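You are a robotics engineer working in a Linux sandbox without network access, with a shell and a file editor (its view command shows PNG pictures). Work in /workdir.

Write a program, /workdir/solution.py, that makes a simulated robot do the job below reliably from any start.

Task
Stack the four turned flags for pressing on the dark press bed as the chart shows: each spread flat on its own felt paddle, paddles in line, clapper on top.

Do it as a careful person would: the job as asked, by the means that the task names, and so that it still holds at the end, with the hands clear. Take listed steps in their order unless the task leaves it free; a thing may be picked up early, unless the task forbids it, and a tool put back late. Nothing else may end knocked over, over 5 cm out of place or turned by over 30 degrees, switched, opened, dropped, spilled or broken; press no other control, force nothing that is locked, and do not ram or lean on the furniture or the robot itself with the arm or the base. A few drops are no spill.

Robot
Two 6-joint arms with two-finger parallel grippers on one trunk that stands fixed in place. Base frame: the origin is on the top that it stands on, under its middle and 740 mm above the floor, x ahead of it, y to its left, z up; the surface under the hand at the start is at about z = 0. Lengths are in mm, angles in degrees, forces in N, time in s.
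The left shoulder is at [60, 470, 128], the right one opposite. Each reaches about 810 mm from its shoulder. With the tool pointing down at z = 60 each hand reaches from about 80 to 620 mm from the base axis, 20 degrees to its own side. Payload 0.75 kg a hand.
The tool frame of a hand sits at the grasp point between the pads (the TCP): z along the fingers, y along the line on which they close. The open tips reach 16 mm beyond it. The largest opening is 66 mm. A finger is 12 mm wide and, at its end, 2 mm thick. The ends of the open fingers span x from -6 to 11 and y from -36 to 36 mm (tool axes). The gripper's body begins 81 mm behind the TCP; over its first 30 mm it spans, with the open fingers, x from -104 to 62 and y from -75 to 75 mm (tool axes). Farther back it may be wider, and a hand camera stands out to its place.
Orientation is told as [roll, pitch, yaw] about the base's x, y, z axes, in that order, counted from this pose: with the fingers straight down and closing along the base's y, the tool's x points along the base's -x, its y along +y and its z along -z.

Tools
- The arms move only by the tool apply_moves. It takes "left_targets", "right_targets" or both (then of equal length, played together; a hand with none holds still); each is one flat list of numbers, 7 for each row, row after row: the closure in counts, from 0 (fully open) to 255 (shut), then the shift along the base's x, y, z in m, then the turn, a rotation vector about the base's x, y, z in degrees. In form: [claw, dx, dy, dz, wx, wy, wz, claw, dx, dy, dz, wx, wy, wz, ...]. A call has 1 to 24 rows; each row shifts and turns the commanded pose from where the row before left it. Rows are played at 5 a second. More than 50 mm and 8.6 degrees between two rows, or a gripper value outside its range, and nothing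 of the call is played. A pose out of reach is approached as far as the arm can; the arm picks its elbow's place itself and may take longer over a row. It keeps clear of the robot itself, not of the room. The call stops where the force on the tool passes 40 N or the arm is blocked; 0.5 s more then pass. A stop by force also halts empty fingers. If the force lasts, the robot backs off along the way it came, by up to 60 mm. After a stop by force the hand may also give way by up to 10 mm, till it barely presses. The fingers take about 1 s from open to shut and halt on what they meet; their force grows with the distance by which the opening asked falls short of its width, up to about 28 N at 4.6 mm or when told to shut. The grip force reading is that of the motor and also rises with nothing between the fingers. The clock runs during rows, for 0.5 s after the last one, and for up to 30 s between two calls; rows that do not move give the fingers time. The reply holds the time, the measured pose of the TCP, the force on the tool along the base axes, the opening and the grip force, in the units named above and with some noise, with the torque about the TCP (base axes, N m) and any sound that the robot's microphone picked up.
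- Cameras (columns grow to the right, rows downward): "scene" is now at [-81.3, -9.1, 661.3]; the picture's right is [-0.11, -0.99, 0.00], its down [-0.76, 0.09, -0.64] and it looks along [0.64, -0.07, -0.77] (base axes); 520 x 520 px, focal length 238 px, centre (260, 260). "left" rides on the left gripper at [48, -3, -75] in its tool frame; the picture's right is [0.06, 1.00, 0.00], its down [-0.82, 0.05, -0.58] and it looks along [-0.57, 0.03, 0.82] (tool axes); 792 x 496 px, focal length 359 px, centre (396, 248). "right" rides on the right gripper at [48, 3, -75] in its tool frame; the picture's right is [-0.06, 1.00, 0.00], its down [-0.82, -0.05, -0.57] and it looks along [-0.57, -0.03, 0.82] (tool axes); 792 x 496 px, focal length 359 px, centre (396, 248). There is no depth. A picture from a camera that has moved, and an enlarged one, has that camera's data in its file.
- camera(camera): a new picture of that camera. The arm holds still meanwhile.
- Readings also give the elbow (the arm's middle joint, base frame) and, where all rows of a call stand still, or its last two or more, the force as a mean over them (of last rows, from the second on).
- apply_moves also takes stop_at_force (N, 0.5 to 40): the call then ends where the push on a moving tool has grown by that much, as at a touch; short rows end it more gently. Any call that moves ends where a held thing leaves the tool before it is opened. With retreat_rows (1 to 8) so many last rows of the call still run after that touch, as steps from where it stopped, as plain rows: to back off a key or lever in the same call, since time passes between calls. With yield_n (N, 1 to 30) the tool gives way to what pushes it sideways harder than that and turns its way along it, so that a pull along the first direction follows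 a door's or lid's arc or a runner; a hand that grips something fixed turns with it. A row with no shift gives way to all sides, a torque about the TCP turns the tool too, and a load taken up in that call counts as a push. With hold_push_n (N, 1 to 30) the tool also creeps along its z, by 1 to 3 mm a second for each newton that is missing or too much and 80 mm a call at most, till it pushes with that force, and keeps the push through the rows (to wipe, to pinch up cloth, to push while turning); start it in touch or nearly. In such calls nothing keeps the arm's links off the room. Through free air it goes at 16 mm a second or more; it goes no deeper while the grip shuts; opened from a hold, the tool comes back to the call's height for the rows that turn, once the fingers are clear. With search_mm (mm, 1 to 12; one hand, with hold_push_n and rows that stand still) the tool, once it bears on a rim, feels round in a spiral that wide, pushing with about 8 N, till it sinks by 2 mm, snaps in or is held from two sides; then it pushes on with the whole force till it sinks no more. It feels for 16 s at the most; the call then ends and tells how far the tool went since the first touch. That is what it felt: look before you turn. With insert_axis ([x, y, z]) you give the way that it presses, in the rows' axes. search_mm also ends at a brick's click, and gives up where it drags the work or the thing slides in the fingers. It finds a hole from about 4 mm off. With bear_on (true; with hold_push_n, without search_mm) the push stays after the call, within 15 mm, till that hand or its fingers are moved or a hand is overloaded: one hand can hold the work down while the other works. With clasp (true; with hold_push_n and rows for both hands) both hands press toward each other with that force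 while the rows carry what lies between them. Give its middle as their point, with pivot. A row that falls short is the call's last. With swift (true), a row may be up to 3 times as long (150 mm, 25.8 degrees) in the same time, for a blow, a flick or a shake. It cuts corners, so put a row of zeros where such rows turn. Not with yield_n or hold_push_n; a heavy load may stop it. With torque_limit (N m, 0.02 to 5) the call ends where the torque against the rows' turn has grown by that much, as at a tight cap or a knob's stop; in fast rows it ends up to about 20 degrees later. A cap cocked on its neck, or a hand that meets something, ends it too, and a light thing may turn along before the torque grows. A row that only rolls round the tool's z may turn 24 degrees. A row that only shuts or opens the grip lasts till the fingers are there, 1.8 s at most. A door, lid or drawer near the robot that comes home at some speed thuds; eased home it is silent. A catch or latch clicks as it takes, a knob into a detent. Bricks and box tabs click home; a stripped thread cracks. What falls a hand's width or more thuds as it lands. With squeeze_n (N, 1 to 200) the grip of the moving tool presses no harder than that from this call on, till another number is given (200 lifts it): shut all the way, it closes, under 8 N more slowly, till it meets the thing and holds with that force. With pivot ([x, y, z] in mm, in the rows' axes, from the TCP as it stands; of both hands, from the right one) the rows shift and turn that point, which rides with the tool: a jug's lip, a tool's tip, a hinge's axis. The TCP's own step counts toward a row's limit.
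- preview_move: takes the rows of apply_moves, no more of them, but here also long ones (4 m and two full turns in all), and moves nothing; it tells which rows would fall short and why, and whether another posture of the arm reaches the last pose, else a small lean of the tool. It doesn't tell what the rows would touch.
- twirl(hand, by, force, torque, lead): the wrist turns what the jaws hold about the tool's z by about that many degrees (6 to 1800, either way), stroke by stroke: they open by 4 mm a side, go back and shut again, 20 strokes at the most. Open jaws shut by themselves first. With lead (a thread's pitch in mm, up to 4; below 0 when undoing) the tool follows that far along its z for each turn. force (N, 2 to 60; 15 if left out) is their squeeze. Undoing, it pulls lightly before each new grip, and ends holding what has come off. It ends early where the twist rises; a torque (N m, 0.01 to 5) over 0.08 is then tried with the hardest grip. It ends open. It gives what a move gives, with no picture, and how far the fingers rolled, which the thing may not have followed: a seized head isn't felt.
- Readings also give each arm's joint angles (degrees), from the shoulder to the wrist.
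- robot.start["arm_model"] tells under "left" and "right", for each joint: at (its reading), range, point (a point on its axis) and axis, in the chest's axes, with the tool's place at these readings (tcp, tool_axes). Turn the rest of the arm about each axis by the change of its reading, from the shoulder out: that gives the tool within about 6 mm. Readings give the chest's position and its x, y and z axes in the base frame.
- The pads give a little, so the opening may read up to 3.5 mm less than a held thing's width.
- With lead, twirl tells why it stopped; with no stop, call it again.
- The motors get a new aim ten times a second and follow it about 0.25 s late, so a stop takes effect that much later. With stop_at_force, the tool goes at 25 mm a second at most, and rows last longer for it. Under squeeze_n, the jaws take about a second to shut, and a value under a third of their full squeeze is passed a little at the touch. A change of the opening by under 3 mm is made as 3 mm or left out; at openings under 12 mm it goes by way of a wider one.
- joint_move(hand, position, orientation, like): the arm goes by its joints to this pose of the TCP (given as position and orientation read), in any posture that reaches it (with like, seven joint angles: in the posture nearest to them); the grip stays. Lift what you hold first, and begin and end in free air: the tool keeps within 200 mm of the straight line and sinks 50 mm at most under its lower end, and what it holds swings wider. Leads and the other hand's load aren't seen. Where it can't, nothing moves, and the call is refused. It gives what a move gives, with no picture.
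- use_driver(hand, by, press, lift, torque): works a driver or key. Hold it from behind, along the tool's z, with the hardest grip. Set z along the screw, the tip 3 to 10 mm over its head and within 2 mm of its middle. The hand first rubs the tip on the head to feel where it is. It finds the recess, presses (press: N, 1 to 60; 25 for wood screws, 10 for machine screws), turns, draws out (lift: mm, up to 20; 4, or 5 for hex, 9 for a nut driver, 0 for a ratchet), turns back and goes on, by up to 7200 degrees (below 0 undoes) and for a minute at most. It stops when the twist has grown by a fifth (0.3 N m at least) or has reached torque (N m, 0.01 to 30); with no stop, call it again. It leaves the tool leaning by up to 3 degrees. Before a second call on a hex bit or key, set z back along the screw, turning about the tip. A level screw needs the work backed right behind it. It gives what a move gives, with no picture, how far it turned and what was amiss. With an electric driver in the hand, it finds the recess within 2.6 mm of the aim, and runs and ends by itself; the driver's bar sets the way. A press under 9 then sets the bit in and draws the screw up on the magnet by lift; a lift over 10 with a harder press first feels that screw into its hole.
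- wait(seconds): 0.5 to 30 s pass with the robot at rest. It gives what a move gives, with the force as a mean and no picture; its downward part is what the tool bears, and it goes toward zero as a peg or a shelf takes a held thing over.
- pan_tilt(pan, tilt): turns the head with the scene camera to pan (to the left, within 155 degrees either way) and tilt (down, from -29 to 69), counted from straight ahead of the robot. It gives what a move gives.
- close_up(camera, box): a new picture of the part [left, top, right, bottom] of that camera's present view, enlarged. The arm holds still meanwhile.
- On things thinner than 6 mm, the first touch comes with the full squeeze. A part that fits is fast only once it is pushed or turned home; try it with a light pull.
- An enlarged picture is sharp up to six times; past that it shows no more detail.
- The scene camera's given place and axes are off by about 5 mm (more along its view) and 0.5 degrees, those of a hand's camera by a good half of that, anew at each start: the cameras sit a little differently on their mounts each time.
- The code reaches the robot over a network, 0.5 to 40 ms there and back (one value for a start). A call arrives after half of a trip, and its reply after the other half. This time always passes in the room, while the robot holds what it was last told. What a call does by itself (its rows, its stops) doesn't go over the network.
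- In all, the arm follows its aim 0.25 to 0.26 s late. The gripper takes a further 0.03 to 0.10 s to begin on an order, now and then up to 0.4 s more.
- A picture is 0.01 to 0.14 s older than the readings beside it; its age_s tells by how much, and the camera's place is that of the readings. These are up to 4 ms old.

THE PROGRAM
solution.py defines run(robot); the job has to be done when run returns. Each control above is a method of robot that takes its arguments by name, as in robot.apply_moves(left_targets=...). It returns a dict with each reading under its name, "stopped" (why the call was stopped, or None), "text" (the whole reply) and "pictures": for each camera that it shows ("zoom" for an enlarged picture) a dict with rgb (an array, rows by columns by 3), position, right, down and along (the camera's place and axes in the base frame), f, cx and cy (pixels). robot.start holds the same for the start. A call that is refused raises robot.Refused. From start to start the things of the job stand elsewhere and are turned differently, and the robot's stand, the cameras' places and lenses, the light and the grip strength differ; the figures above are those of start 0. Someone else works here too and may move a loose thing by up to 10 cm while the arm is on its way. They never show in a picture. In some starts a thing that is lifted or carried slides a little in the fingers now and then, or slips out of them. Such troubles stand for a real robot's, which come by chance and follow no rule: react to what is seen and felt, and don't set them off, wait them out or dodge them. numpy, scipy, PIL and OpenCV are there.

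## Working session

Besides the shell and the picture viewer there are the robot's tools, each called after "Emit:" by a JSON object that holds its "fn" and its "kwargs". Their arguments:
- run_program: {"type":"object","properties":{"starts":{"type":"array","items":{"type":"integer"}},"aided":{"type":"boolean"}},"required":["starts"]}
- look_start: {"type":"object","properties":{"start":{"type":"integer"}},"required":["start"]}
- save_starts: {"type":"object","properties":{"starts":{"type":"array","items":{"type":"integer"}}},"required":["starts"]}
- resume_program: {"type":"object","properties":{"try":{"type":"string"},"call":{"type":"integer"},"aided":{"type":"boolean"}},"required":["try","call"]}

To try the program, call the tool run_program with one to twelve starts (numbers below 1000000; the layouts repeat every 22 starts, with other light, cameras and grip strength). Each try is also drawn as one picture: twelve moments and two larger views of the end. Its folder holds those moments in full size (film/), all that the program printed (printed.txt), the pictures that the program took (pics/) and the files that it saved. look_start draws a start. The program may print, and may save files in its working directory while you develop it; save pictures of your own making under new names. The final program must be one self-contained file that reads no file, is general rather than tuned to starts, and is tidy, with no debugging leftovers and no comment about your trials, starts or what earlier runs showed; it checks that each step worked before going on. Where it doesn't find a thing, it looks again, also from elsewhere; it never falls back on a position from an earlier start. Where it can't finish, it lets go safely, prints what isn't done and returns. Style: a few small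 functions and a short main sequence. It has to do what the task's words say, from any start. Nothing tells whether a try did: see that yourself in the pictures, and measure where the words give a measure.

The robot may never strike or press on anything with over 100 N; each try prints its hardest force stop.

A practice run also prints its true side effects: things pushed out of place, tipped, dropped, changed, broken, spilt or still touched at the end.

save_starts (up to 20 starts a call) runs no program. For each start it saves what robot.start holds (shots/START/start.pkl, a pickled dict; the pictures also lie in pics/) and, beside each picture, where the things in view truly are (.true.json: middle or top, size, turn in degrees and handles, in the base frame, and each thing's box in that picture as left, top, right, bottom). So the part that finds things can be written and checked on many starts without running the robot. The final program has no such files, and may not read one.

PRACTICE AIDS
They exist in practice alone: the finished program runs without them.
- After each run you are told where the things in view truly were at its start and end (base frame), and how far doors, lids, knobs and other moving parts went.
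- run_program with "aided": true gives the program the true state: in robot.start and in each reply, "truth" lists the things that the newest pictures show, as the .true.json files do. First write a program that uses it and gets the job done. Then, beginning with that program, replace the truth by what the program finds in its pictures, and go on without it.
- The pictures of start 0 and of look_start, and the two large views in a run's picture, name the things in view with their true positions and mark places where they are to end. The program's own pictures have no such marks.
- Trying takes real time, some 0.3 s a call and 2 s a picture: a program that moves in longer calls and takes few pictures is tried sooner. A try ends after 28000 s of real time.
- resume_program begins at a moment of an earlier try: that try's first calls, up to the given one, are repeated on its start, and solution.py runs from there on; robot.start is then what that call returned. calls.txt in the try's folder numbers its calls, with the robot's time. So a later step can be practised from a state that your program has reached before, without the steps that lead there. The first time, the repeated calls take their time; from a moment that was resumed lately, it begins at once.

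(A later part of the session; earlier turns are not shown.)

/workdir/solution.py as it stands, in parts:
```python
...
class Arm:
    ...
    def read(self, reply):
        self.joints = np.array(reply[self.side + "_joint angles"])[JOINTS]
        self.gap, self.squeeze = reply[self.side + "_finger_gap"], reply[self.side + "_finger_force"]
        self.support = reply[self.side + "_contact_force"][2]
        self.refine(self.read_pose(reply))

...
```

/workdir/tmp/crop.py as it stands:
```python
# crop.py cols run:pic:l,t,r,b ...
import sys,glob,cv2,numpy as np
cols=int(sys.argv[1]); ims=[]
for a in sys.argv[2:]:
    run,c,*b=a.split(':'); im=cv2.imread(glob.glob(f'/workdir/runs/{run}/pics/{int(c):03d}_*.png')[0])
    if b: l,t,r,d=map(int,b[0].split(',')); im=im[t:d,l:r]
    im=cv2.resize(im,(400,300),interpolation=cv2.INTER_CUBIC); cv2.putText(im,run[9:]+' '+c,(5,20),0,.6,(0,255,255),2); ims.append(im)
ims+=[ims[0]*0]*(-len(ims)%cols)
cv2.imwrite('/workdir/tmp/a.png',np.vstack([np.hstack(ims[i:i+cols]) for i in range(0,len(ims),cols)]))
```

```bash
cd /workdir && cat src/d_cell.py; python3 - <<'E'
import ast,re,collections
s=open('solution.py').read(); t=ast.parse(s)
names=[n.name for n in ast.walk(t) if isinstance(n,(ast.FunctionDef,ast.ClassDef))]+[x.id for n in t.body if isinstance(n,ast.Assign) for tt in n.targets for x in ast.walk(tt) if isinstance(x,ast.Name)]
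print('unused:',[n for n in names if len(re.findall(r'\b'+n+r'\b',s))<2])
print('file/truth refs:',re.findall(r'.*(?:open\(|truth|imread|imwrite|pickle|np\.load|np\.save).*',s))
E
```

```text
# ---------------------------------------------------------------- knowing where things are

WORK_AREA = (90, 550, -640, 600)    # least and greatest x, least and greatest y
SCENE_DOUBT = spread(4, 4, 6, 0.5, 0.5, 0.3)
IN_HAND = spread(1, 0.4, 0.8, 0.3, 2, 0.4)
HOVER = 75
# Where to begin a fit of the hand's pose: added doubt, and errors of the three wrist joints.
WRIST_GUESSES = [(0, 0, 0, 0), (0.25, 0, 0, 0),
                 *sorted(product([0.5], (0, -3, 3, -6, 6), (0, -2, 2), (0, -3, 3)), key=norm)]
# Poses that are easily mistaken for each other.
OTHER_CORNER = pose(33.3, 38, yaw=111) @ pose(-33.3, 38)
ALIKE = {"paddle": [pose(), pose(yaw=180)], "clapper": [pose(), pose(yaw=90)], "bed": [pose()],
         "board": [pose(y=y) for y in range(-16, 17, 8)],
         **dict.fromkeys(CHART_ORDER, [pose(), OTHER_CORNER, inv(OTHER_CORNER)])}
# A flag's print: its two hues and its brightness against the table's, and the spread of its brightness.
PRINTS = dict(deer=(-0.1, -0.11, -0.18, 0.41), holly=(0.72, 1.5, -0.37, 0.08),
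              star=(-0.27, -0.17, 0.13, 0.05), forest=(-0.27, -0.31, -0.38, 0.65))
# Hand poses from which to look for what the scene camera doesn't show.
LOOKOUTS = [("right", pose(370, -500, 130, 90)), ("right", pose(260, -500, 130, 90)), ("right", pose(200, -330, 220)),
            ("right", pose(200, -60, 220)), ("left", pose(200, 170, 220)), ("left", pose(300, 400, 220))]


def has_print(view, flag, things):
    """Whether the view shows this flag's own print inside its outline."""
    inner = apply(flag.pose, np.vstack([flag.shape.rim * part for part in (0.3, 0.5, 0.6, 0.7, 0.8, 0.85)]))
    outer = apply(flag.pose, np.vstack([points + 4 * normal for points, normal in flag.shape.lines]))
    inner, outer = (points[view.shows(points + (0, 0, 1), things)] for points in (inner, outer))
    if min(len(inner), len(outer)) < 6:
        return False
    table = np.median(sample(view.colours, view.project(outer)) - ground(things, outer, flag.place[2] - 7)[1], 0)
    colours = sample(view.colours, view.project(inner)) - table
    seen = (*np.median(colours, 0), np.ptp(np.percentile(colours[:, 2], (20, 90))))
    unlike = {name: norm(np.subtract(expected, seen)) for name, expected in PRINTS.items()}
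    return min(unlike, key=unlike.get) == flag.kind and unlike[flag.kind] < (0.8 if flag.kind == "holly" else 0.27)


def laid_out(view, paddle):
    """The pose of a flag laid on a paddle and how far it is spread (1 is fully), by what it covers of the felt."""
    points = grid(pose(z=11.5), 63, 40, 1)
    colours = sample(view.colours, view.project(apply(paddle.pose, points)))
    shown = view.shows(apply(paddle.pose, points), [])
    bare = shown & (abs(points[..., 1]) > 0.38 * points[..., 0] + 27)
    change = colours - (np.median(colours[bare], 0) if bare.any() else colours)
    labels = patches(shown & ((norm(change[..., :2], axis=2) > 0.14) | (abs(change[..., 2] + 0.05) > 0.115)))
    covered = points[labels == max(np.bincount(labels[labels > 0], minlength=1).argmax(), 1)]
    if len(covered) < 1200:
        return None, 0
    x, y, _ = middle = covered.mean(0)
    dx, dy, _ = middle - covered[covered[:, 0] < covered[:, 0].min() + 4].mean(0)
    axis = pose(x, y, 10.7, np.degrees(np.arctan2(dy, dx)))
    along = apply(inv(axis), covered)[:, 0]
    return paddle.pose @ axis @ pose(np.percentile(along, 95) - 25.5), min(np.ptp(along) / 100, len(covered) / 3550)


def settled(thing, things, eye, limit):
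    """The thing's pose, moved along the line of sight onto what bears it; flat if it tilts less than the limit."""
    below, ray = thing.place[2] - 3, (thing.place - eye) / (thing.place - eye)[2]
    heights = ground(things, apply(thing.pose, [*product((-8, 8), (-8, 8), [0])]), below)[0]
    if thing.shape.boxes and tilt(thing.pose) > limit:
        sunk = np.percentile(ground(things, thing.rim, below)[0] - thing.rim[:, 2], 95)
        return pose(*ray * max(sunk - 1, 0)) @ thing.pose
    if thing.shape.boxes and np.ptp(heights) <= 1 and abs(thing.place[2] - heights[0]) <= 10:
        return pose(*thing.place + ray * (heights[0] - thing.place[2]), heading(thing.pose))
    return thing.pose


def plausible(view, thing, things, height):
    """Whether enough of the thing's outline is seen, in its own colours and on some support."""
    least = 200 if thing.kind == "board" else 20 if thing.shape.give == 1 else 36
    if thing.matched < max(least, {"board": 0.4, "clapper": 0.6}.get(thing.kind, 0.65) * thing.shown):
        return False
    if thing.kind in PRINTS:
        return abs(ground(things, thing.place, height - 7)[0] - height) < 4 and has_print(view, thing, things)
    return -15 < ground(things, thing.place)[0] - height < 8


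def find(view, things, kind, height, area=WORK_AREA, count=1, camera_doubt=STEADY, shape=None, apart=45):
    """Up to `count` things of a kind that the view shows in the area at about this height, apart from known ones."""
    found, carrier = [], view.carrier
    for start in candidates(view, things, shape or SHAPES[kind], height, area, count + 2):
        tries = [Thing(kind, start @ other, shape) for other in ALIKE[kind]]
        for thing in tries:
            thing.pose = fit(view, things + found + [thing], {thing: own_slack(thing)}, camera_doubt)[2][thing]
            view.carrier = carrier
        thing = max(tries, key=lambda one: 3 * one.matched - one.shown)
        taken = any(norm(other.place - thing.place) < apart for other in things + found if other.kind == kind)
        if not taken and plausible(view, thing, things, height):
            thing.pose = settled(thing, things, view.eye, 6)
            found.append(thing)
    return sorted(found, key=weakness)[:count]


def weakness(thing):
    return thing.shown - 2 * thing.matched


def around(place, radius):
    return place[0] - radius, place[0] + radius, place[1] - radius, place[1] + radius


def own_slack(thing):
    """The doubt about a thing that is looked for; only the bed and the paddles show their tilt well."""
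    return FREE if thing.kind in ("bed", "paddle") else FLAT


def usual_slack(thing):
    return KNOWN if tilt(thing.pose) < 0.8 else FREE / 4


class Cell:
    """The robot, and what it knows of the things in front of it."""

    def __init__(self, robot):
        self.robot, self.right, self.left = robot, Arm(robot, "right"), Arm(robot, "left")
        self.board = self.bed = self.scene_camera = self.tiles = self.last_view = None
        self.stack = []    # what has been put on the bed for good, lowest first
        self.loose = []
        self.pinched, self.bed_pushed, self.put_aside = set(), 0, 0
        self.leeway = 0    # how much nearer to itself the robot may plan, when nothing else is left

    @property
    def things(self):
        return [thing for thing in (self.board, self.bed) if thing] + self.stack + self.loose

    def besides(self, thing):
        return [other for other in self.things if other is not thing]

    @property
    def top(self):
        """The uppermost rigid part of the stack."""
        return [thing for thing in (self.bed, *self.stack) if thing.shape.boxes][-1]

    @property
    def heap(self):
        """The rigid things that lie loose on the stack."""
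        return [thing for thing in self.loose if thing.shape.boxes and thing.place[2] > self.top.place[2] + 6
                and self.top.distance(thing.place)[0] < 30]

    def riders(self, thing):
        """The flags that lie on a paddle."""
        return [flag for flag in self.things if flag.kind in PRINTS and thing.kind == "paddle"
                and (abs(apply(inv(thing.pose), flag.place) - (0, 0, 12)) < (67, 50, 7)).all()]

    def put(self, thing, origin, goal):
        """Note that a thing has been moved, with any flag on it."""
        thing.pose = origin
        riders = self.riders(thing)
        for flag in riders:
            on_felt = inv(origin) @ flag.pose
            flag.pose = goal @ pose(*on_felt[:2, 3], 10.7, heading(on_felt))
        thing.pose = goal
        self.loose += [one for one in self.stack if one in (thing, *riders)]
        self.stack = [one for one in self.stack if one not in self.loose]

    def juts_out(self):
        """Whether the last picture shows felt or light wood beside the stack, where the bed should be bare."""
        if len(self.stack) < 3:
            return False
        view, points = self.last_view, grid(raised(self.bed.pose, 24), 86, 86, 2)
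        shown = view.shows(points, [Thing(thing.kind, thing.pose, ROOMY_PADDLE) if thing.kind == "paddle" else thing
                                    for thing in self.besides(self.bed)])
        if not shown.any():
            return False
        colours = sample(view.colours, view.project(points))
        colours = colours - np.median(colours[shown], 0) + COLOURS["bed"]
        unlike = [norm(colours - COLOURS[name], axis=2) for name in ("bed", "felt", "wood")]
        return np.count_nonzero(patches(shown & (np.argmin(unlike, 0) > 0))) > 90

    def overview(self):
        """The work area as the scene camera sees it past the parked arms, joined from three enlarged pictures."""
        self.park(self.left)
        self.park(self.right)
        if self.tiles is None:
            self.robot.pan_tilt(pan=0, tilt=58)
            picture = self.robot.camera(camera="scene")["pictures"]["scene"]
            self.scene_camera = camera_pose(picture)
            pixels = View(picture, self.scene_camera, np.eye(4)).project([*product((140, 530), (-610, 590), [0])])
            size = int(max(np.ptp(pixels, axis=0) / (3, 1))) + 1
            left, top = ((pixels.min(0) + pixels.max(0)) / 2 - (1.5 * size, size / 2)).astype(int).tolist()
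            self.tiles = [[left + k * size, top, left + (k + 1) * size, top + size] for k in range(3)]
        tiles = [self.robot.close_up(camera="scene", box=box)["pictures"]["zoom"] for box in self.tiles]
        rgb = tiles[0]["rgb"] * 1.0
        for tile in tiles[1:]:
            rgb = np.hstack([rgb, tile["rgb"] * np.median((rgb[:, -1] + 1) / (tile["rgb"][:, 0] + 1.0), 0)])
        self.last_view = View({**tiles[0], "rgb": rgb}, self.scene_camera, np.eye(4))
        return self.last_view

    def survey(self):
        """Find everything anew with the scene camera."""
        view, first = self.overview(), self.board is None
        self.loose = [thing for thing in self.heap if self.in_place(view, thing)]
        if first or not self.in_place(view, self.board, 4):
            self.find_board(view, SCENE_DOUBT if first else STEADY)
        self.find_bed(view)
        stack, heap, upset = list(self.stack), list(self.loose), self.juts_out()
        while self.stack and not (self.in_place(view, self.stack[-1]) and self.in_place(view, self.top)):
            gone = self.stack.pop()
            area = around(gone.place, 160)
            self.loose += find(view, self.things, gone.kind, gone.place[2], area, shape=gone.shape, apart=20)
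        self.find_all(view)
        if self.stack != stack and self.missing("paddle") and not upset:    # a poor view doesn't disprove the stack
            self.stack, self.loose = stack, heap
            self.find_all(view)
        if first:
            slacks = {thing: usual_slack(thing) / 4 + spread(7, 7, 0, 0, 0, 1) for thing in self.things}
            self.adopt(fit(view, self.things, slacks, SCENE_DOUBT)[2])
            self.scene_camera = view.carrier

    def find_board(self, view, camera_doubt):
        """Find the board, and by its known size correct the scene camera's given pose."""
        for board in find(view, [], "board", 0, camera_doubt=camera_doubt):
            board.pose = fit(view, [board], {board: spread(15, 15, 0.1, 0.03, 0.03, 4)}, camera_doubt)[2][board]
            self.board = board
        if self.board is None:
            raise Trouble("the board is not to be seen")

    def in_place(self, view, thing, within=12):
        seen = fit(view, self.things, {thing: FLAT})[2][thing]
        return (thing.shown < 12 or thing.confirmed and norm(between(thing.pose, seen)) < within
                or self.lies_creased(view, thing))

    def lies_creased(self, view, thing):
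        """Whether a pinched flag, whose outline can't be trusted, shows its print where it is expected."""
        return thing.kind in self.pinched and has_print(view, thing, self.besides(thing))

    def find_bed(self, view):
        """Find the bed, and carry the stack along if the bed has moved."""
        if self.stack and self.in_place(view, self.bed):
            return
        beds = find(view, [self.board] + self.stack, "bed", 12)
        if not beds:
            raise Trouble("the press bed is not to be seen")
        now, self.bed = beds[0].pose, self.bed or beds[0]
        now = now @ pose(yaw=90 * round(wrapped(heading(self.bed.pose) - heading(now)) / 90))
        for thing in self.stack:
            thing.pose = now @ inv(self.bed.pose) @ thing.pose
        self.bed.pose = now

    def missing(self, kind):
        return (4 if kind == "paddle" else 1) - sum(thing.kind == kind for thing in self.things)

    def find_all(self, view):
        for kind in ("paddle", "clapper", *CHART_ORDER):
            self.find_loose(view, kind)

    def find_loose(self, view, kind, area=WORK_AREA):
        """Find what is missing of a kind: on the board, on the table, or on top of something else."""
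        bases = [thing for thing in dict.fromkeys((self.top, self.bed, *self.loose)) if thing.kind in ("bed", "paddle")]
        if kind == "clapper":    # its outline would also fit the bare bed, or a paddle on the board
            bases = [thing for thing in bases if thing.place[2] > 30]
        levels = [(12, area), (0, area)] + [
            (base.place[2] + base.shape.boxes[0][3] - 2 * (kind in PRINTS), around(base.place, 130)) for base in bases]
        shape, count, found = CREASED[kind] if kind in self.pinched else None, self.missing(kind), []
        for height, where in levels:
            if sum(thing.matched > 0.75 * thing.shown for thing in found) < count:
                found += find(view, self.things + found, kind, height, where, count, shape=shape)
        if shape and not found and self.top.kind == "paddle" and not self.heap + self.riders(self.top):
            laid = laid_out(view, self.top)[0]    # it may lie there, rucked out of shape
            found = [] if laid is None else [Thing(kind, laid, shape)]
        self.loose += sorted(found, key=weakness)[:count]

    def seek(self, kind):
        """The loose things of a kind; the hands look for them if none is known."""
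        for side, lookout in (*LOOKOUTS, (None, None)):
            if known := [thing for thing in self.loose if thing.kind == kind]:
                return known
            if side:
                self.travel(arm := getattr(self, side), lookout)
                self.find_loose(self.look(arm), kind, around(apply(lookout, (100, 0, 0)), 220))
        raise Trouble(f"no {kind} is to be seen")

    def adopt(self, poses):
        """Take over fitted poses; what lay flat keeps its height."""
        for thing, seen in poses.items():
            if thing.confirmed:
                thing.pose = seen if tilt(thing.pose) > 0.8 else pose(*seen[:2, 3], thing.place[2], heading(seen))

    def landmarks(self, arm):
        """What a hand can go by: neither its load, nor flags shrunk by a pinch, nor covered paddles."""
        things = self.besides(arm.load)
        covered = [thing for thing in self.stack if ground(things, thing.place)[0] > thing.place[2] + 20]
        return [thing for thing in things if thing.kind not in self.pinched and thing not in covered]

    def align(self, arm, view, slacks, landmarks):
        """Correct the arm's pose by a view; if that fits badly, try with more doubt and with the wrist bent."""
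        error, doubt, shares = arm.error, arm.doubt, {}

        def attempt(more_doubt, *bend):
            arm.error, arm.doubt = error + np.pad(bend, (3, 6)), doubt + more_doubt * arm.first_doubt
            view.carrier = arm.pose
            correction, remaining, poses = fit(view, self.things, slacks, arm.pose_doubt)
            arm.learn(correction, remaining)
            matched, shown = np.sum([(thing.matched, thing.shown) for thing in landmarks], 0)
            return matched / max(shown, 80) if any(bend) else (matched + 18) / (shown + 18), poses

        for guess in WRIST_GUESSES:
            shares[guess], poses = attempt(*guess)
            if shares[guess] > (0.8 if any(guess[1:]) or not error.any() else 0.48):
                return poses
        share, poses = attempt(*max(shares, key=shares.get))
        if share < 0.55:
            arm.error, arm.doubt = error, doubt
            raise Trouble(f"the {arm.side} hand's picture doesn't show things where they were")
        return poses

    def look(self, arm, target=None):
        """Take a picture with the hand; correct by it the poses of the arm and of the things near it."""
        view = self.last_view = arm.view()
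        if arm.load:
            self.see_load(arm, view)
        slacks = {thing: FLAT if thing is self.top else usual_slack(thing) for thing in self.landmarks(arm)}
        others = [thing for thing in slacks if thing is not target]
        if target in slacks:
            slacks[target] = own_slack(target)
        poses = self.align(arm, view, slacks, others)
        self.adopt({thing: poses[thing] for thing in others[1:] if norm(thing.place - arm.pose[:3, 3]) < 220})
        if target and target not in slacks:
            poses = fit(view, self.things, {target: FLAT})[2]
        if target and target.confirmed and target.shape.boxes:
            target.pose = poses[target]
        elif target:
            self.adopt({target: poses[target]})
        return view

    def see_load(self, arm, view):
        """Measure by its felt how a paddle sits between the pads, which let it slide and swing but not twist."""
        load, axes = arm.load, arm.pose[:3, :3]
        load.pose = arm.pose @ inv(arm.grip)
        if load.kind != "paddle":
            return
        felt = Thing("felt", arm.pose @ inv(arm.first_grip))
        lever = felt.place - apply(arm.pose, (0, 0, -16))
        effect = np.block([[axes, np.radians(np.cross(axes.T, lever)).T], [0 * axes, axes]])
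        for scale in (1, 12):
            seen = fit(view, [felt], {felt: scale * effect @ IN_HAND @ effect.T})[2][felt]
            load.matched, load.shown = felt.matched, felt.shown
            if felt.matched >= 0.55 * felt.shown:
                load.pose, arm.grip = seen, inv(seen) @ arm.pose
                return
        raise Trouble("the paddle has slipped in the fingers")

    def locate(self, arm, thing):
        """Bring a thing's pose up to date with the hand's camera; returns how far it changed."""
        before, others = thing.pose, self.besides(thing)
        view = self.look(arm, thing)
        doubtful = not thing.confirmed or thing.kind in PRINTS and thing.matched < 0.8 * thing.shown
        if doubtful and thing in self.riders(self.top) and (laid := laid_out(view, self.top)[0]) is not None:
            thing.pose = laid
        elif doubtful and not self.lies_creased(view, thing):
            found = find(view, others, thing.kind, thing.place[2], around(thing.place, 125), shape=thing.shape)
            if found and (not thing.confirmed or found[0].matched > thing.matched + 5):
                thing.pose = found[0].pose
            elif thing.matched < max(10, (0.55 if thing.kind in PRINTS else 0.42) * thing.shown):
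                raise Trouble(f"the {thing.kind} is not where it was")
        thing.pose = settled(thing, others, view.eye, 2.5)
        return norm(between(before, thing.pose))

    def height_along(self, start, end, width, but=None):
        """The highest thing within some width of a straight way."""
        return ground(self.besides(but), np.linspace(start[:3, 3], end[:3, 3], 30), margin=width)[0].max()

    def travel(self, arm, hand):
        """Take the empty hand to a pose, over whatever stands on the way and with the other arm clear."""
        if hand[1, 3] * arm.pivots[1, 1] < 400 * 470:
            self.park(self.left if arm is self.right else self.right)
        here = arm.pose
        if norm(between(here, hand)[[0, 1, 5]]) > 20:
            safe = self.height_along(here, hand, 70) + 45
            for end in (here, hand):
                if end[2, 3] < safe - 5:
                    arm.move(arm.reachable(raised(end, safe - end[2, 3])))
        if arm.line(arm.joints, hand) is None:
            arm.move(pose(360, (here[1, 3] + hand[1, 3]) / 2, 200))
        arm.move(hand)

    def park(self, arm):
        rest = pose(340, np.sign(arm.pivots[1, 1]) * 450, 290)
        if norm(between(arm.pose, rest)) > 40:
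            self.travel(arm, rest)

    def approach(self, arm, thing, grip):
        """Bring the open hand close over a grip on the thing; False if the thing turns out to have moved."""
        for height, allowed in ((HOVER, 20), (25, 8)):
            self.travel(arm, thing.pose @ grip @ pose(z=height))
            arm.fingers(WIDEST)
            if self.locate(arm, thing) > allowed:
                return False
        return True


unused: ['run']
file/truth refs: []
```

Emit:
{"fn": "run_program", "kwargs": {"starts": [17336,17447,17558,17669,17780,17891,18002,18113,18224,18335], "aided": false}}

```text
start 17336: the program ran to its end; ended at 447 s after 361 calls; force stops 0; side effects: none; picture: runs/071_start17336/film.png
truly, at the start (base frame, mm): felt paddle middle [277.0, -47.0, 19.0], turned -91.0 degrees; felt paddle middle [278.0, 83.0, 19.0], turned -91.0 degrees; felt paddle middle [280.0, 213.0, 19.0], turned -91.0 degrees; felt paddle middle [266.0, 360.0, 19.0], turned -91.0 degrees; turned deer flag middle [394.0, -505.0, 1.0], its own corners [[420.0, -543.0, 1.0], [420.0, -467.0, 1.0], [320.0, -505.0, 1.0], [320.0, -505.0, 1.0]], 100% lying open; turned holly flag middle [267.0, -396.0, 1.0], its own corners [[291.0, -435.0, 1.0], [295.0, -360.0, 1.0], [194.0, -393.0, 0.0], [194.0, -393.0, 0.0]], 100% lying open; turned star flag middle [395.0, -394.0, 1.0], its own corners [[422.0, -432.0, 1.0], [421.0, -356.0, 1.0], [322.0, -394.0, 0.0], [322.0, -394.0, 0.0]], 100% lying open; turned forest flag middle [259.0, -521.0, 1.0], its own corners [[272.0, -564.0, 1.0], [296.0, -493.0, 1.0], [189.0, -499.0, 0.0], [189.0, -499.0, 0.0]], 100% lying open; wooden clapper middle [429.0, -49.0, 40.0], turned -172.0 degrees;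 dark press bed middle [319.0, -324.0, 22.0], turned 22.0 degrees
truly, at the end (base frame, mm): felt paddle middle [309.0, -289.0, 41.0], turned -77.0 degrees; felt paddle middle [311.0, -289.0, 55.0], turned -77.0 degrees; felt paddle middle [310.0, -288.0, 68.0], turned -77.0 degrees; felt paddle middle [312.0, -284.0, 81.0], turned -77.0 degrees; wooden clapper middle [328.0, -277.0, 116.0], turned 103.0 degrees; dark press bed middle [315.0, -284.0, 23.0], turned 13.0 degrees
Looking again: the right arm fell short of [199.  -2.  31.]
The stack is complete.

start 17447: the program ran to its end; ended at 484 s after 412 calls; force stops 0; side effects: none; picture: runs/071_start17447/film.png
truly, at the start (base frame, mm): felt paddle middle [231.0, -19.0, 19.0], turned 116.0 degrees; felt paddle middle [291.0, 142.0, 19.0], turned -90.0 degrees; felt paddle middle [291.0, 272.0, 19.0], turned -90.0 degrees; felt paddle middle [265.0, 456.0, 19.0], turned -76.0 degrees; turned deer flag middle [394.0, -455.0, 1.0], its own corners [[420.0, -493.0, 1.0], [420.0, -417.0, 1.0], [320.0, -455.0, 1.0], [320.0, -455.0, 1.0]], 100% lying open; turned holly flag middle [267.0, -346.0, 1.0], its own corners [[291.0, -385.0, 1.0], [294.0, -310.0, 1.0], [193.0, -343.0, 0.0], [193.0, -343.0, 0.0]], 100% lying open; turned star flag middle [395.0, -344.0, 1.0], its own corners [[422.0, -382.0, 1.0], [421.0, -306.0, 1.0], [322.0, -344.0, 0.0], [322.0, -344.0, 0.0]], 100% lying open; turned forest flag middle [259.0, -471.0, 1.0], its own corners [[272.0, -515.0, 1.0], [295.0, -443.0, 1.0], [189.0, -450.0, 0.0], [189.0, -450.0, 0.0]], 100% lying open; wooden clapper middle [456.0, 77.0, 40.0], turned 0.0 degrees; dark press bed middle [344.0, -260.0, 23.0], turned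 159.0 degrees; blue project board middle [351.0, 107.0, 6.0], turned -90.0 degrees; pressing chart middle [625.0, 100.0, 133.0], turned -90.0 degrees
truly, at the end (base frame, mm): felt paddle middle [342.0, -214.0, 42.0], turned -103.0 degrees; felt paddle middle [342.0, -212.0, 55.0], turned -103.0 degrees; felt paddle middle [342.0, -209.0, 68.0], turned -103.0 degrees; felt paddle middle [340.0, -209.0, 81.0], turned -103.0 degrees; wooden clapper middle [360.0, -213.0, 116.0], turned -102.0 degrees; dark press bed middle [347.0, -221.0, 23.0], turned 168.0 degrees
The stack is complete.

start 17558: the program ran to its end; ended at 402 s after 359 calls; force stops 0; side effects: none; picture: runs/071_start17558/film.png
truly, at the start (base frame, mm): felt paddle middle [210.0, -53.0, 19.0], turned 84.0 degrees; felt paddle middle [281.0, 72.0, 19.0], turned -91.0 degrees; felt paddle middle [258.0, 206.0, 19.0], turned -77.0 degrees; felt paddle middle [218.0, 374.0, 19.0], turned -81.0 degrees; turned deer flag middle [394.0, -505.0, 1.0], its own corners [[420.0, -543.0, 1.0], [420.0, -467.0, 1.0], [320.0, -505.0, 1.0], [320.0, -505.0, 1.0]], 100% lying open; turned holly flag middle [267.0, -396.0, 1.0], its own corners [[291.0, -435.0, 1.0], [294.0, -360.0, 1.0], [194.0, -393.0, 0.0], [194.0, -393.0, 0.0]], 100% lying open; turned star flag middle [395.0, -394.0, 1.0], its own corners [[422.0, -432.0, 1.0], [421.0, -356.0, 1.0], [322.0, -394.0, 0.0], [322.0, -394.0, 0.0]], 100% lying open; turned forest flag middle [259.0, -521.0, 1.0], its own corners [[272.0, -564.0, 1.0], [296.0, -493.0, 1.0], [189.0, -499.0, 0.0], [189.0, -499.0, 0.0]], 100% lying open; wooden clapper middle [445.0, 4.0, 40.0], turned -1.0 degrees; dark press bed middle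 [326.0, -260.0, 24.0], turned 49.0 degrees
truly, at the end (base frame, mm): felt paddle middle [317.0, -255.0, 43.0], turned -131.0 degrees; felt paddle middle [317.0, -254.0, 56.0], turned -131.0 degrees; felt paddle middle [317.0, -253.0, 69.0], turned -131.0 degrees; felt paddle middle [317.0, -252.0, 82.0], turned -130.0 degrees; turned forest flag middle [357.0, -284.0, 88.0], its own corners [[358.0, -330.0, 88.0], [400.0, -268.0, 88.0], [296.0, -244.0, 88.0], [296.0, -244.0, 88.0]], 100% lying open; wooden clapper middle [331.0, -266.0, 117.0], turned 50.0 degrees; dark press bed middle [326.0, -260.0, 24.0], turned 49.0 degrees
The stack is complete.

start 17669: the program ran to its end; ended at 424 s after 344 calls; force stops 0; side effects: none; picture: runs/071_start17669/film.png
truly, at the start (base frame, mm): felt paddle middle [286.0, -41.0, 19.0], turned -91.0 degrees; felt paddle middle [287.0, 89.0, 19.0], turned -91.0 degrees; felt paddle middle [228.0, 219.0, 19.0], turned 83.0 degrees; felt paddle middle [247.0, 400.0, 19.0], turned 5.0 degrees; turned deer flag middle [394.0, -505.0, 1.0], its own corners [[420.0, -543.0, 1.0], [420.0, -467.0, 1.0], [320.0, -505.0, 1.0], [320.0, -505.0, 1.0]], 100% lying open; turned holly flag middle [267.0, -396.0, 1.0], its own corners [[291.0, -435.0, 1.0], [294.0, -360.0, 1.0], [194.0, -393.0, 0.0], [194.0, -393.0, 0.0]], 100% lying open; turned star flag middle [395.0, -394.0, 1.0], its own corners [[422.0, -432.0, 1.0], [421.0, -356.0, 1.0], [322.0, -394.0, 0.0], [322.0, -394.0, 0.0]], 100% lying open; turned forest flag middle [259.0, -521.0, 1.0], its own corners [[272.0, -564.0, 1.0], [296.0, -493.0, 1.0], [189.0, -499.0, 0.0], [189.0, -499.0, 0.0]], 100% lying open; wooden clapper middle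 [451.0, 117.0, 40.0], turned 83.0 degrees; dark press bed middle [315.0, -247.0, 24.0], turned 14.0 degrees
truly, at the end (base frame, mm): felt paddle middle [310.0, -252.0, 43.0], turned -76.0 degrees; felt paddle middle [311.0, -249.0, 56.0], turned -75.0 degrees; felt paddle middle [309.0, -250.0, 69.0], turned -75.0 degrees; felt paddle middle [308.0, -249.0, 82.0], turned -75.0 degrees; wooden clapper middle [325.0, -244.0, 117.0], turned -75.0 degrees; dark press bed middle [315.0, -247.0, 24.0], turned 14.0 degrees
The stack is complete.

start 17780: the program ran to its end; ended at 453 s after 354 calls; force stops 0; side effects: none; picture: runs/071_start17780/film.png
truly, at the start (base frame, mm): felt paddle middle [221.0, -75.0, 19.0], turned 87.0 degrees; felt paddle middle [291.0, 72.0, 19.0], turned -90.0 degrees; felt paddle middle [291.0, 202.0, 19.0], turned -90.0 degrees; felt paddle middle [291.0, 427.0, 17.0], turned -69.0 degrees; turned deer flag middle [394.0, -505.0, 1.0], its own corners [[420.0, -543.0, 1.0], [420.0, -467.0, 1.0], [320.0, -505.0, 1.0], [320.0, -505.0, 1.0]], 100% lying open; turned holly flag middle [267.0, -396.0, 1.0], its own corners [[291.0, -435.0, 1.0], [294.0, -360.0, 1.0], [193.0, -393.0, 0.0], [193.0, -393.0, 0.0]], 100% lying open; turned star flag middle [395.0, -394.0, 1.0], its own corners [[422.0, -432.0, 1.0], [420.0, -356.0, 1.0], [322.0, -394.0, 0.0], [322.0, -394.0, 0.0]], 100% lying open; turned forest flag middle [259.0, -521.0, 1.0], its own corners [[272.0, -565.0, 1.0], [295.0, -493.0, 1.0], [189.0, -500.0, 0.0], [189.0, -500.0, 0.0]], 100% lying open; wooden clapper middle [398.0, -98.0, 40.0], turned 16.0 degrees; dark press bed middle [393.0, -294.0, 24.0], turned 107.0 degrees
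truly, at the end (base frame, mm): felt paddle middle [378.0, -263.0, 43.0], turned -72.0 degrees; felt paddle middle [379.0, -263.0, 56.0], turned -72.0 degrees; felt paddle middle [380.0, -263.0, 69.0], turned -72.0 degrees; felt paddle middle [381.0, -263.0, 82.0], turned -72.0 degrees; wooden clapper middle [396.0, -253.0, 117.0], turned -72.0 degrees; dark press bed middle [386.0, -262.0, 24.0], turned 107.0 degrees
Looking again: the right arm was stopped: stopped in row 9 (right hand): the held thing left the tool; the commanded pose is now the measured one
Looking again: the right arm was stopped: stopped in row 7 (right hand): the held thing left the tool; the commanded pose is now the measured one
The stack is complete.

start 17891: the program ran to its end; ended at 448 s after 373 calls; force stops 0; side effects: none; picture: runs/071_start17891/film.png
truly, at the start (base frame, mm): felt paddle middle [283.0, -87.0, 19.0], turned -111.0 degrees; felt paddle middle [286.0, 65.0, 19.0], turned -90.0 degrees; felt paddle middle [287.0, 195.0, 19.0], turned -90.0 degrees; felt paddle middle [287.0, 325.0, 19.0], turned -90.0 degrees; turned deer flag middle [394.0, -505.0, 1.0], its own corners [[420.0, -543.0, 1.0], [420.0, -467.0, 1.0], [320.0, -505.0, 1.0], [320.0, -505.0, 1.0]], 100% lying open; turned holly flag middle [267.0, -396.0, 1.0], its own corners [[291.0, -435.0, 1.0], [294.0, -360.0, 1.0], [194.0, -393.0, 0.0], [194.0, -393.0, 0.0]], 100% lying open; turned star flag middle [395.0, -394.0, 1.0], its own corners [[422.0, -432.0, 1.0], [421.0, -356.0, 1.0], [322.0, -394.0, 0.0], [322.0, -394.0, 0.0]], 100% lying open; turned forest flag middle [259.0, -521.0, 1.0], its own corners [[272.0, -564.0, 1.0], [296.0, -493.0, 1.0], [189.0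, -499.0, 0.0], [189.0, -499.0, 0.0]], 100% lying open; wooden clapper middle [451.0, 56.0, 40.0], turned -101.0 degrees; dark press bed middle [311.0, -313.0, 23.0], turned -87.0 degrees; blue project board middle [346.0, 29.0, 6.0], turned -90.0 degrees
truly, at the end (base frame, mm): felt paddle middle [307.0, -280.0, 42.0], turned -90.0 degrees; felt paddle middle [306.0, -280.0, 55.0], turned -90.0 degrees; felt paddle middle [305.0, -279.0, 68.0], turned -90.0 degrees; felt paddle middle [304.0, -278.0, 81.0], turned -90.0 degrees; turned forest flag middle [351.0, -280.0, 87.0], its own corners [[379.0, -316.0, 86.0], [375.0, -241.0, 88.0], [279.0, -284.0, 87.0], [279.0, -284.0, 87.0]], 100% lying open; wooden clapper middle [323.0, -273.0, 116.0], turned 90.0 degrees; dark press bed middle [315.0, -273.0, 23.0], turned -90.0 degrees
The stack is complete.

start 18002: the program ran to its end; ended at 422 s after 329 calls; force stops 0; side effects: none; picture: runs/071_start18002/film.png
truly, at the start (base frame, mm): felt paddle middle [276.0, -53.0, 19.0], turned -90.0 degrees; felt paddle middle [277.0, 77.0, 19.0], turned -90.0 degrees; felt paddle middle [251.0, 212.0, 19.0], turned -99.0 degrees; felt paddle middle [283.0, 382.0, 19.0], turned -10.0 degrees; turned deer flag middle [394.0, -505.0, 1.0], its own corners [[420.0, -543.0, 1.0], [420.0, -467.0, 1.0], [320.0, -505.0, 1.0], [320.0, -505.0, 1.0]], 100% lying open; turned holly flag middle [267.0, -396.0, 1.0], its own corners [[291.0, -435.0, 1.0], [294.0, -360.0, 1.0], [194.0, -393.0, 0.0], [194.0, -393.0, 0.0]], 100% lying open; turned star flag middle [395.0, -394.0, 1.0], its own corners [[422.0, -432.0, 1.0], [421.0, -356.0, 1.0], [322.0, -394.0, 0.0], [322.0, -394.0, 0.0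]], 100% lying open; turned forest flag middle [259.0, -521.0, 1.0], its own corners [[272.0, -564.0, 1.0], [296.0, -493.0, 1.0], [189.0, -499.0, 0.0], [189.0, -499.0, 0.0]], 100% lying open; wooden clapper middle [441.0, 12.0, 40.0], turned 0.0 degrees; dark press bed middle [321.0, -282.0, 24.0], turned 159.0 degrees
truly, at the end (base frame, mm): felt paddle middle [324.0, -245.0, 43.0], turned -112.0 degrees; felt paddle middle [323.0, -244.0, 56.0], turned -112.0 degrees; felt paddle middle [322.0, -243.0, 69.0], turned -112.0 degrees; felt paddle middle [321.0, -243.0, 82.0], turned -112.0 degrees; turned forest flag middle [364.0, -262.0, 88.0], its own corners [[361.0, -301.0, 88.0], [403.0, -243.0, 88.0], [298.0, -243.0, 88.0], [298.0, -243.0, 88.0]], 100% lying open; wooden clapper middle [332.0, -254.0, 117.0], turned 66.0 degrees; dark press bed middle [333.0, -248.0, 24.0], turned 158.0 degrees
Looking again: the right arm was stopped: stopped in row 7 (right hand): the held thing left the tool; the commanded pose is now the measured one
The stack is complete.

start 18113: the program ran to its end; ended at 443 s after 382 calls; force stops 0; side effects: none; picture: runs/071_start18113/film.png
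truly, at the start (base frame, mm): felt paddle middle [232.0, -32.0, 19.0], turned 89.0 degrees; felt paddle middle [277.0, 101.0, 19.0], turned -89.0 degrees; felt paddle middle [206.0, 231.0, 19.0], turned 95.0 degrees; felt paddle middle [267.0, 418.0, 19.0], turned 96.0 degrees; turned deer flag middle [394.0, -505.0, 1.0], its own corners [[420.0, -543.0, 1.0], [420.0, -467.0, 1.0], [320.0, -505.0, 1.0], [320.0, -505.0, 1.0]], 100% lying open; turned holly flag middle [267.0, -396.0, 1.0], its own corners [[291.0, -435.0, 1.0], [294.0, -360.0, 1.0], [193.0, -393.0, 0.0], [193.0, -393.0, 0.0]], 100% lying open; turned star flag middle [395.0, -394.0, 1.0], its own corners [[422.0, -432.0, 1.0], [420.0, -356.0, 1.0], [322.0, -394.0, 0.0], [322.0, -394.0, 0.0]], 100% lying open; turned forest flag middle [259.0, -521.0, 1.0], its own corners [[272.0, -565.0, 1.0], [295.0, -493.0, 1.0], [189.0, -500.0, 0.0], [189.0, -500.0, 0.0]], 100% lying open; wooden clapper middle [440.0, 118.0, 40.0], turned 22.0 degrees; dark press bed middle [378.0, -262.0, 24.0], turned -162.0 degrees; blue project board middle [337.0, 67.0, 6.0], turned -89.0 degrees
truly, at the end (base frame, mm): felt paddle middle [371.0, -264.0, 43.0], turned -72.0 degrees; felt paddle middle [366.0, -263.0, 56.0], turned -71.0 degrees; felt paddle middle [368.0, -263.0, 69.0], turned -72.0 degrees; felt paddle middle [368.0, -264.0, 82.0], turned -72.0 degrees; wooden clapper middle [386.0, -257.0, 117.0], turned -72.0 degrees; dark press bed middle [378.0, -262.0, 24.0], turned -162.0 degrees
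The stack is complete.

start 18224: the program ran to its end; ended at 687 s after 525 calls; force stops 0; side effects: none; picture: runs/071_start18224/film.png
truly, at the start (base frame, mm): felt paddle middle [283.0, -28.0, 19.0], turned -91.0 degrees; felt paddle middle [285.0, 102.0, 19.0], turned -91.0 degrees; felt paddle middle [285.0, 256.0, 19.0], turned 100.0 degrees; felt paddle middle [217.0, 442.0, 19.0], turned 166.0 degrees; turned deer flag middle [394.0, -505.0, 1.0], its own corners [[420.0, -543.0, 1.0], [420.0, -467.0, 1.0], [320.0, -505.0, 1.0], [320.0, -505.0, 1.0]], 100% lying open; turned holly flag middle [267.0, -396.0, 1.0], its own corners [[291.0, -435.0, 1.0], [294.0, -360.0, 1.0], [193.0, -393.0, 0.0], [193.0, -393.0, 0.0]], 100% lying open; turned star flag middle [395.0, -394.0, 1.0], its own corners [[422.0, -432.0, 1.0], [420.0, -356.0, 1.0], [322.0, -394.0, 0.0], [322.0, -394.0, 0.0]], 100% lying open; turned forest flag middle [259.0, -521.0, 1.0], its own corners [[272.0, -565.0, 1.0], [295.0, -493.0, 1.0], [189.0, -500.0, 0.0], [189.0, -500.0, 0.0]], 100% lying open; wooden clapper middle [449.0, 34.0, 40.0], turned -1.0 degrees; dark press bed middle [325.0, -221.0, 24.0], turned -11.0 degrees
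truly, at the end (base frame, mm): felt paddle middle [317.0, -220.0, 43.0], turned -101.0 degrees; felt paddle middle [318.0, -221.0, 56.0], turned -100.0 degrees; felt paddle middle [318.0, -219.0, 69.0], turned -100.0 degrees; felt paddle middle [313.0, -223.0, 82.0], turned -102.0 degrees; wooden clapper middle [332.0, -223.0, 117.0], turned 79.0 degrees; dark press bed middle [325.0, -221.0, 24.0], turned -11.0 degrees
Looking again: no hand can get at the paddle
Looking again: the paddle has slipped in the fingers
While putting back: the paddle has slipped in the fingers
Looking again: the paddle has slipped in the fingers
While putting back: the paddle has slipped in the fingers
Looking again: the paddle has slipped in the fingers
While putting back: the paddle has slipped in the fingers
Looking again: the paddle has slipped in the fingers
While putting back: the paddle has slipped in the fingers
Looking again: the paddle has slipped in the fingers
While putting back: the paddle has slipped in the fingers
The stack is complete.

start 18335: the program ran to its end; ended at 372 s after 321 calls; force stops 0; side effects: none; picture: runs/071_start18335/film.png
truly, at the start (base frame, mm): felt paddle middle [288.0, -34.0, 19.0], turned -90.0 degrees; felt paddle middle [287.0, 96.0, 19.0], turned -90.0 degrees; felt paddle middle [286.0, 226.0, 19.0], turned -90.0 degrees; felt paddle middle [277.0, 405.0, 19.0], turned -150.0 degrees; turned deer flag middle [394.0, -505.0, 1.0], its own corners [[420.0, -543.0, 1.0], [420.0, -467.0, 1.0], [320.0, -505.0, 1.0], [320.0, -505.0, 1.0]], 100% lying open; turned holly flag middle [267.0, -396.0, 1.0], its own corners [[291.0, -435.0, 1.0], [294.0, -360.0, 1.0], [193.0, -393.0, 0.0], [193.0, -393.0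, 0.0]], 100% lying open; turned star flag middle [395.0, -394.0, 1.0], its own corners [[422.0, -432.0, 1.0], [420.0, -356.0, 1.0], [322.0, -394.0, 0.0], [322.0, -394.0, 0.0]], 100% lying open; turned forest flag middle [259.0, -521.0, 1.0], its own corners [[272.0, -565.0, 1.0], [295.0, -493.0, 1.0], [189.0, -500.0, 0.0], [189.0, -500.0, 0.0]], 100% lying open; wooden clapper middle [452.0, 32.0, 40.0], turned 0.0 degrees; dark press bed middle [321.0, -222.0, 24.0], turned 11.0 degrees
truly, at the end (base frame, mm): felt paddle middle [312.0, -224.0, 43.0], turned -78.0 degrees; felt paddle middle [312.0, -222.0, 56.0], turned -78.0 degrees; felt paddle middle [309.0, -221.0, 69.0], turned -78.0 degrees; felt paddle middle [307.0, -221.0, 82.0], turned -77.0 degrees; wooden clapper middle [320.0, -210.0, 117.0], turned -78.0 degrees; dark press bed middle [321.0, -222.0, 24.0], turned 11.0 degrees
The stack is complete.
```

```bash
cd /workdir && python3 tmp/layers.py 140 071_start17336:310:-288:-77 071_start17447:342:-212:-103 071_start17558:317:-254:-131 071_start17669:310:-250:-75 071_start17780:379:-263:-72 071_start17891:306:-280:-90 071_start18002:323:-244:-112 071_start18113:368:-263:-72 071_start18224:318:-220:-100 071_start18335:310:-222:-78; for r in 18224; do echo == $r; ls runs/071_start$r/pics | grep png | sed 's/.png//; s/_right/R/; s/_left/L/; s/_scene/S/; s/_zoom/Z/' | tr '\n' ' '; echo; done
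```

```text
== 18224
000L 000R 000S 006S 007Z 008Z 009Z 012R 014R 020R 022R 026R 039R 042R 044R 057R 060R 067R 070R 073R 080R 083R 087R 102R 106R 108R 120R 122R 129R 135L 137L 142L 146L 151L 170L 172Z 173Z 174Z 177R 179R 184R 186R 192R 208R 211R 213R 226R 228R 234R 236R 239R 250R 254Z 255Z 256Z 259L 261L 266L 268L 284Z 285Z 286Z 289L 291L 296L 298L 322Z 323Z 324Z 327L 329L 334L 336L 347Z 348Z 349Z 351L 353L 358L 360L 380Z 381Z 382Z 385L 387L 392L 394L 409Z 410Z 411Z 414L 416L 428L 431L 433L 438L 440L 445L 466L 470Z 471Z 472Z 475R 477R 482R 486R 490R 504R 507R 509R 519R 521R 527R 530R 533R 540R 543R 549R 564R 568Z 569Z 570Z 
```

View /workdir/tmp/a.png

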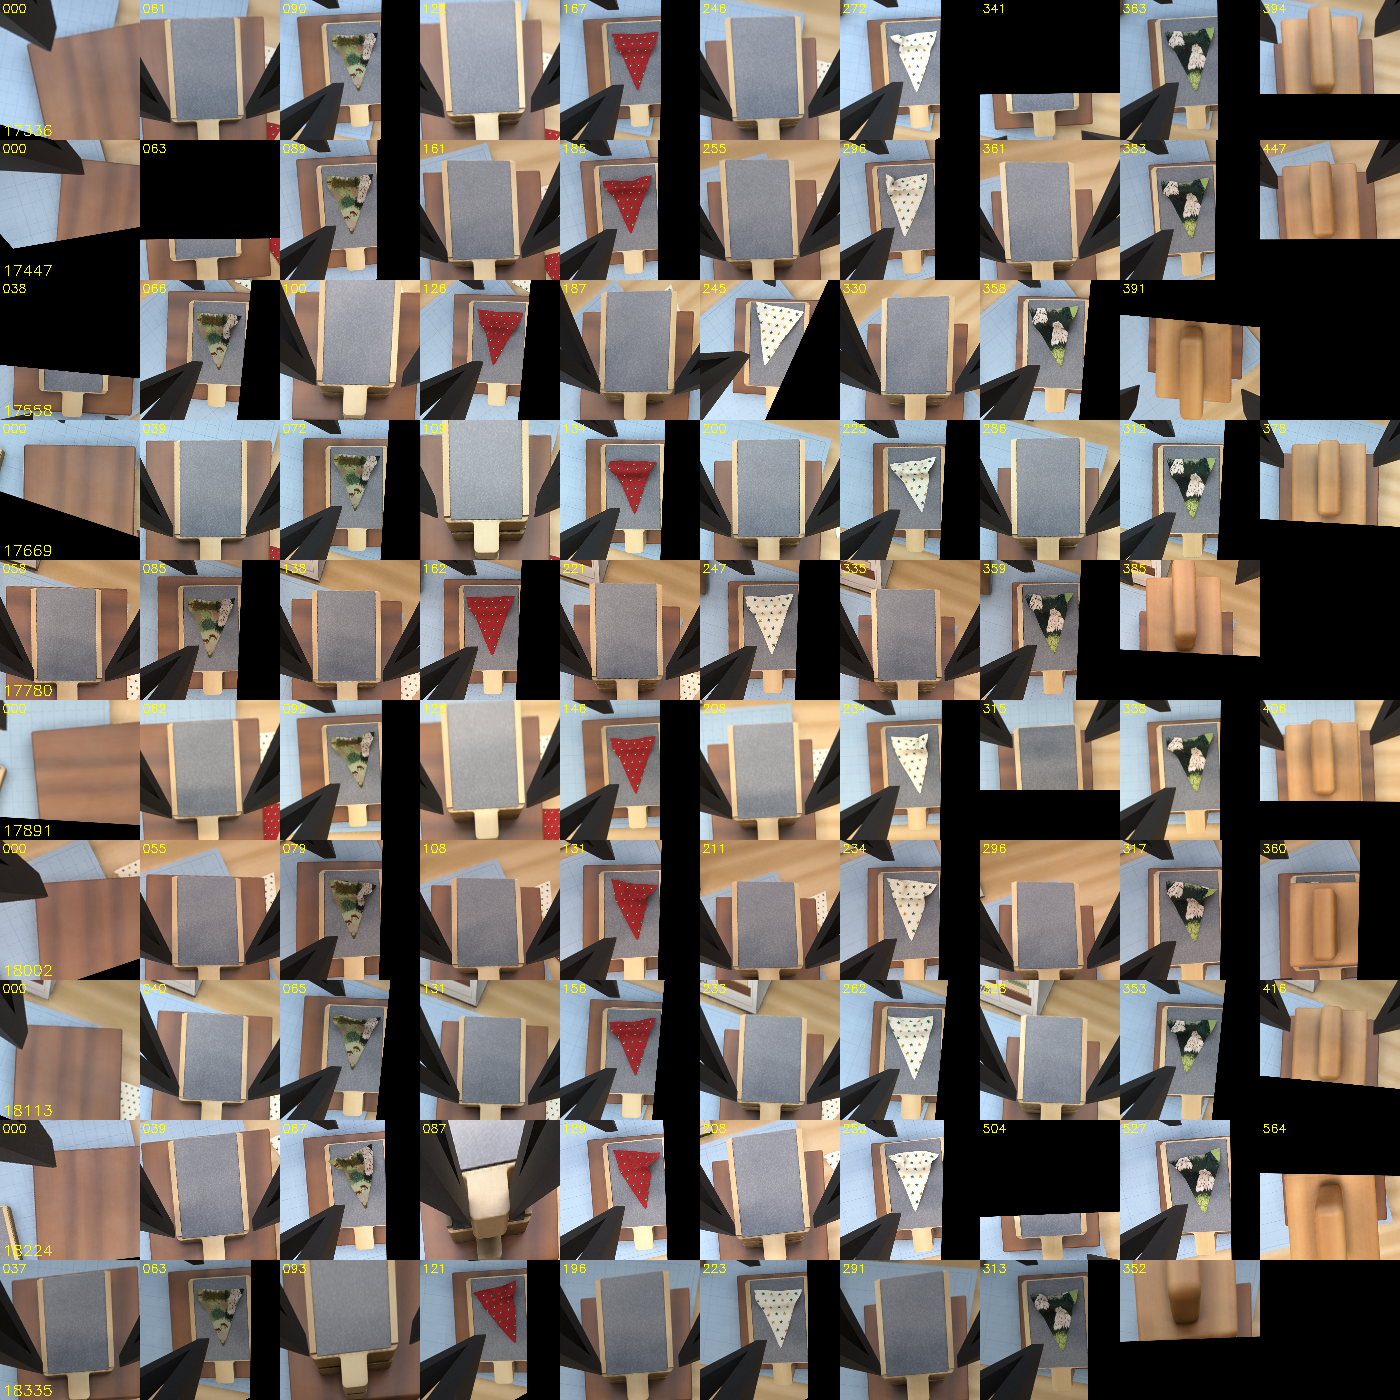

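```bash
cd /workdir && python3 tmp/crop.py 4 071_start17447:296:250,0,700,300 071_start17891:234:250,0,700,300 071_start18002:79:250,0,700,300 071_start17336:272:250,0,700,300 071_start18224:254 071_start18224:261 071_start18224:266 071_start18224:268 071_start18224:296 071_start18224:334 071_start18224:358 071_start18224:392 071_start18224:416 071_start18224:433 071_start18224:438 071_start18224:440
```

```text
(no output)
```

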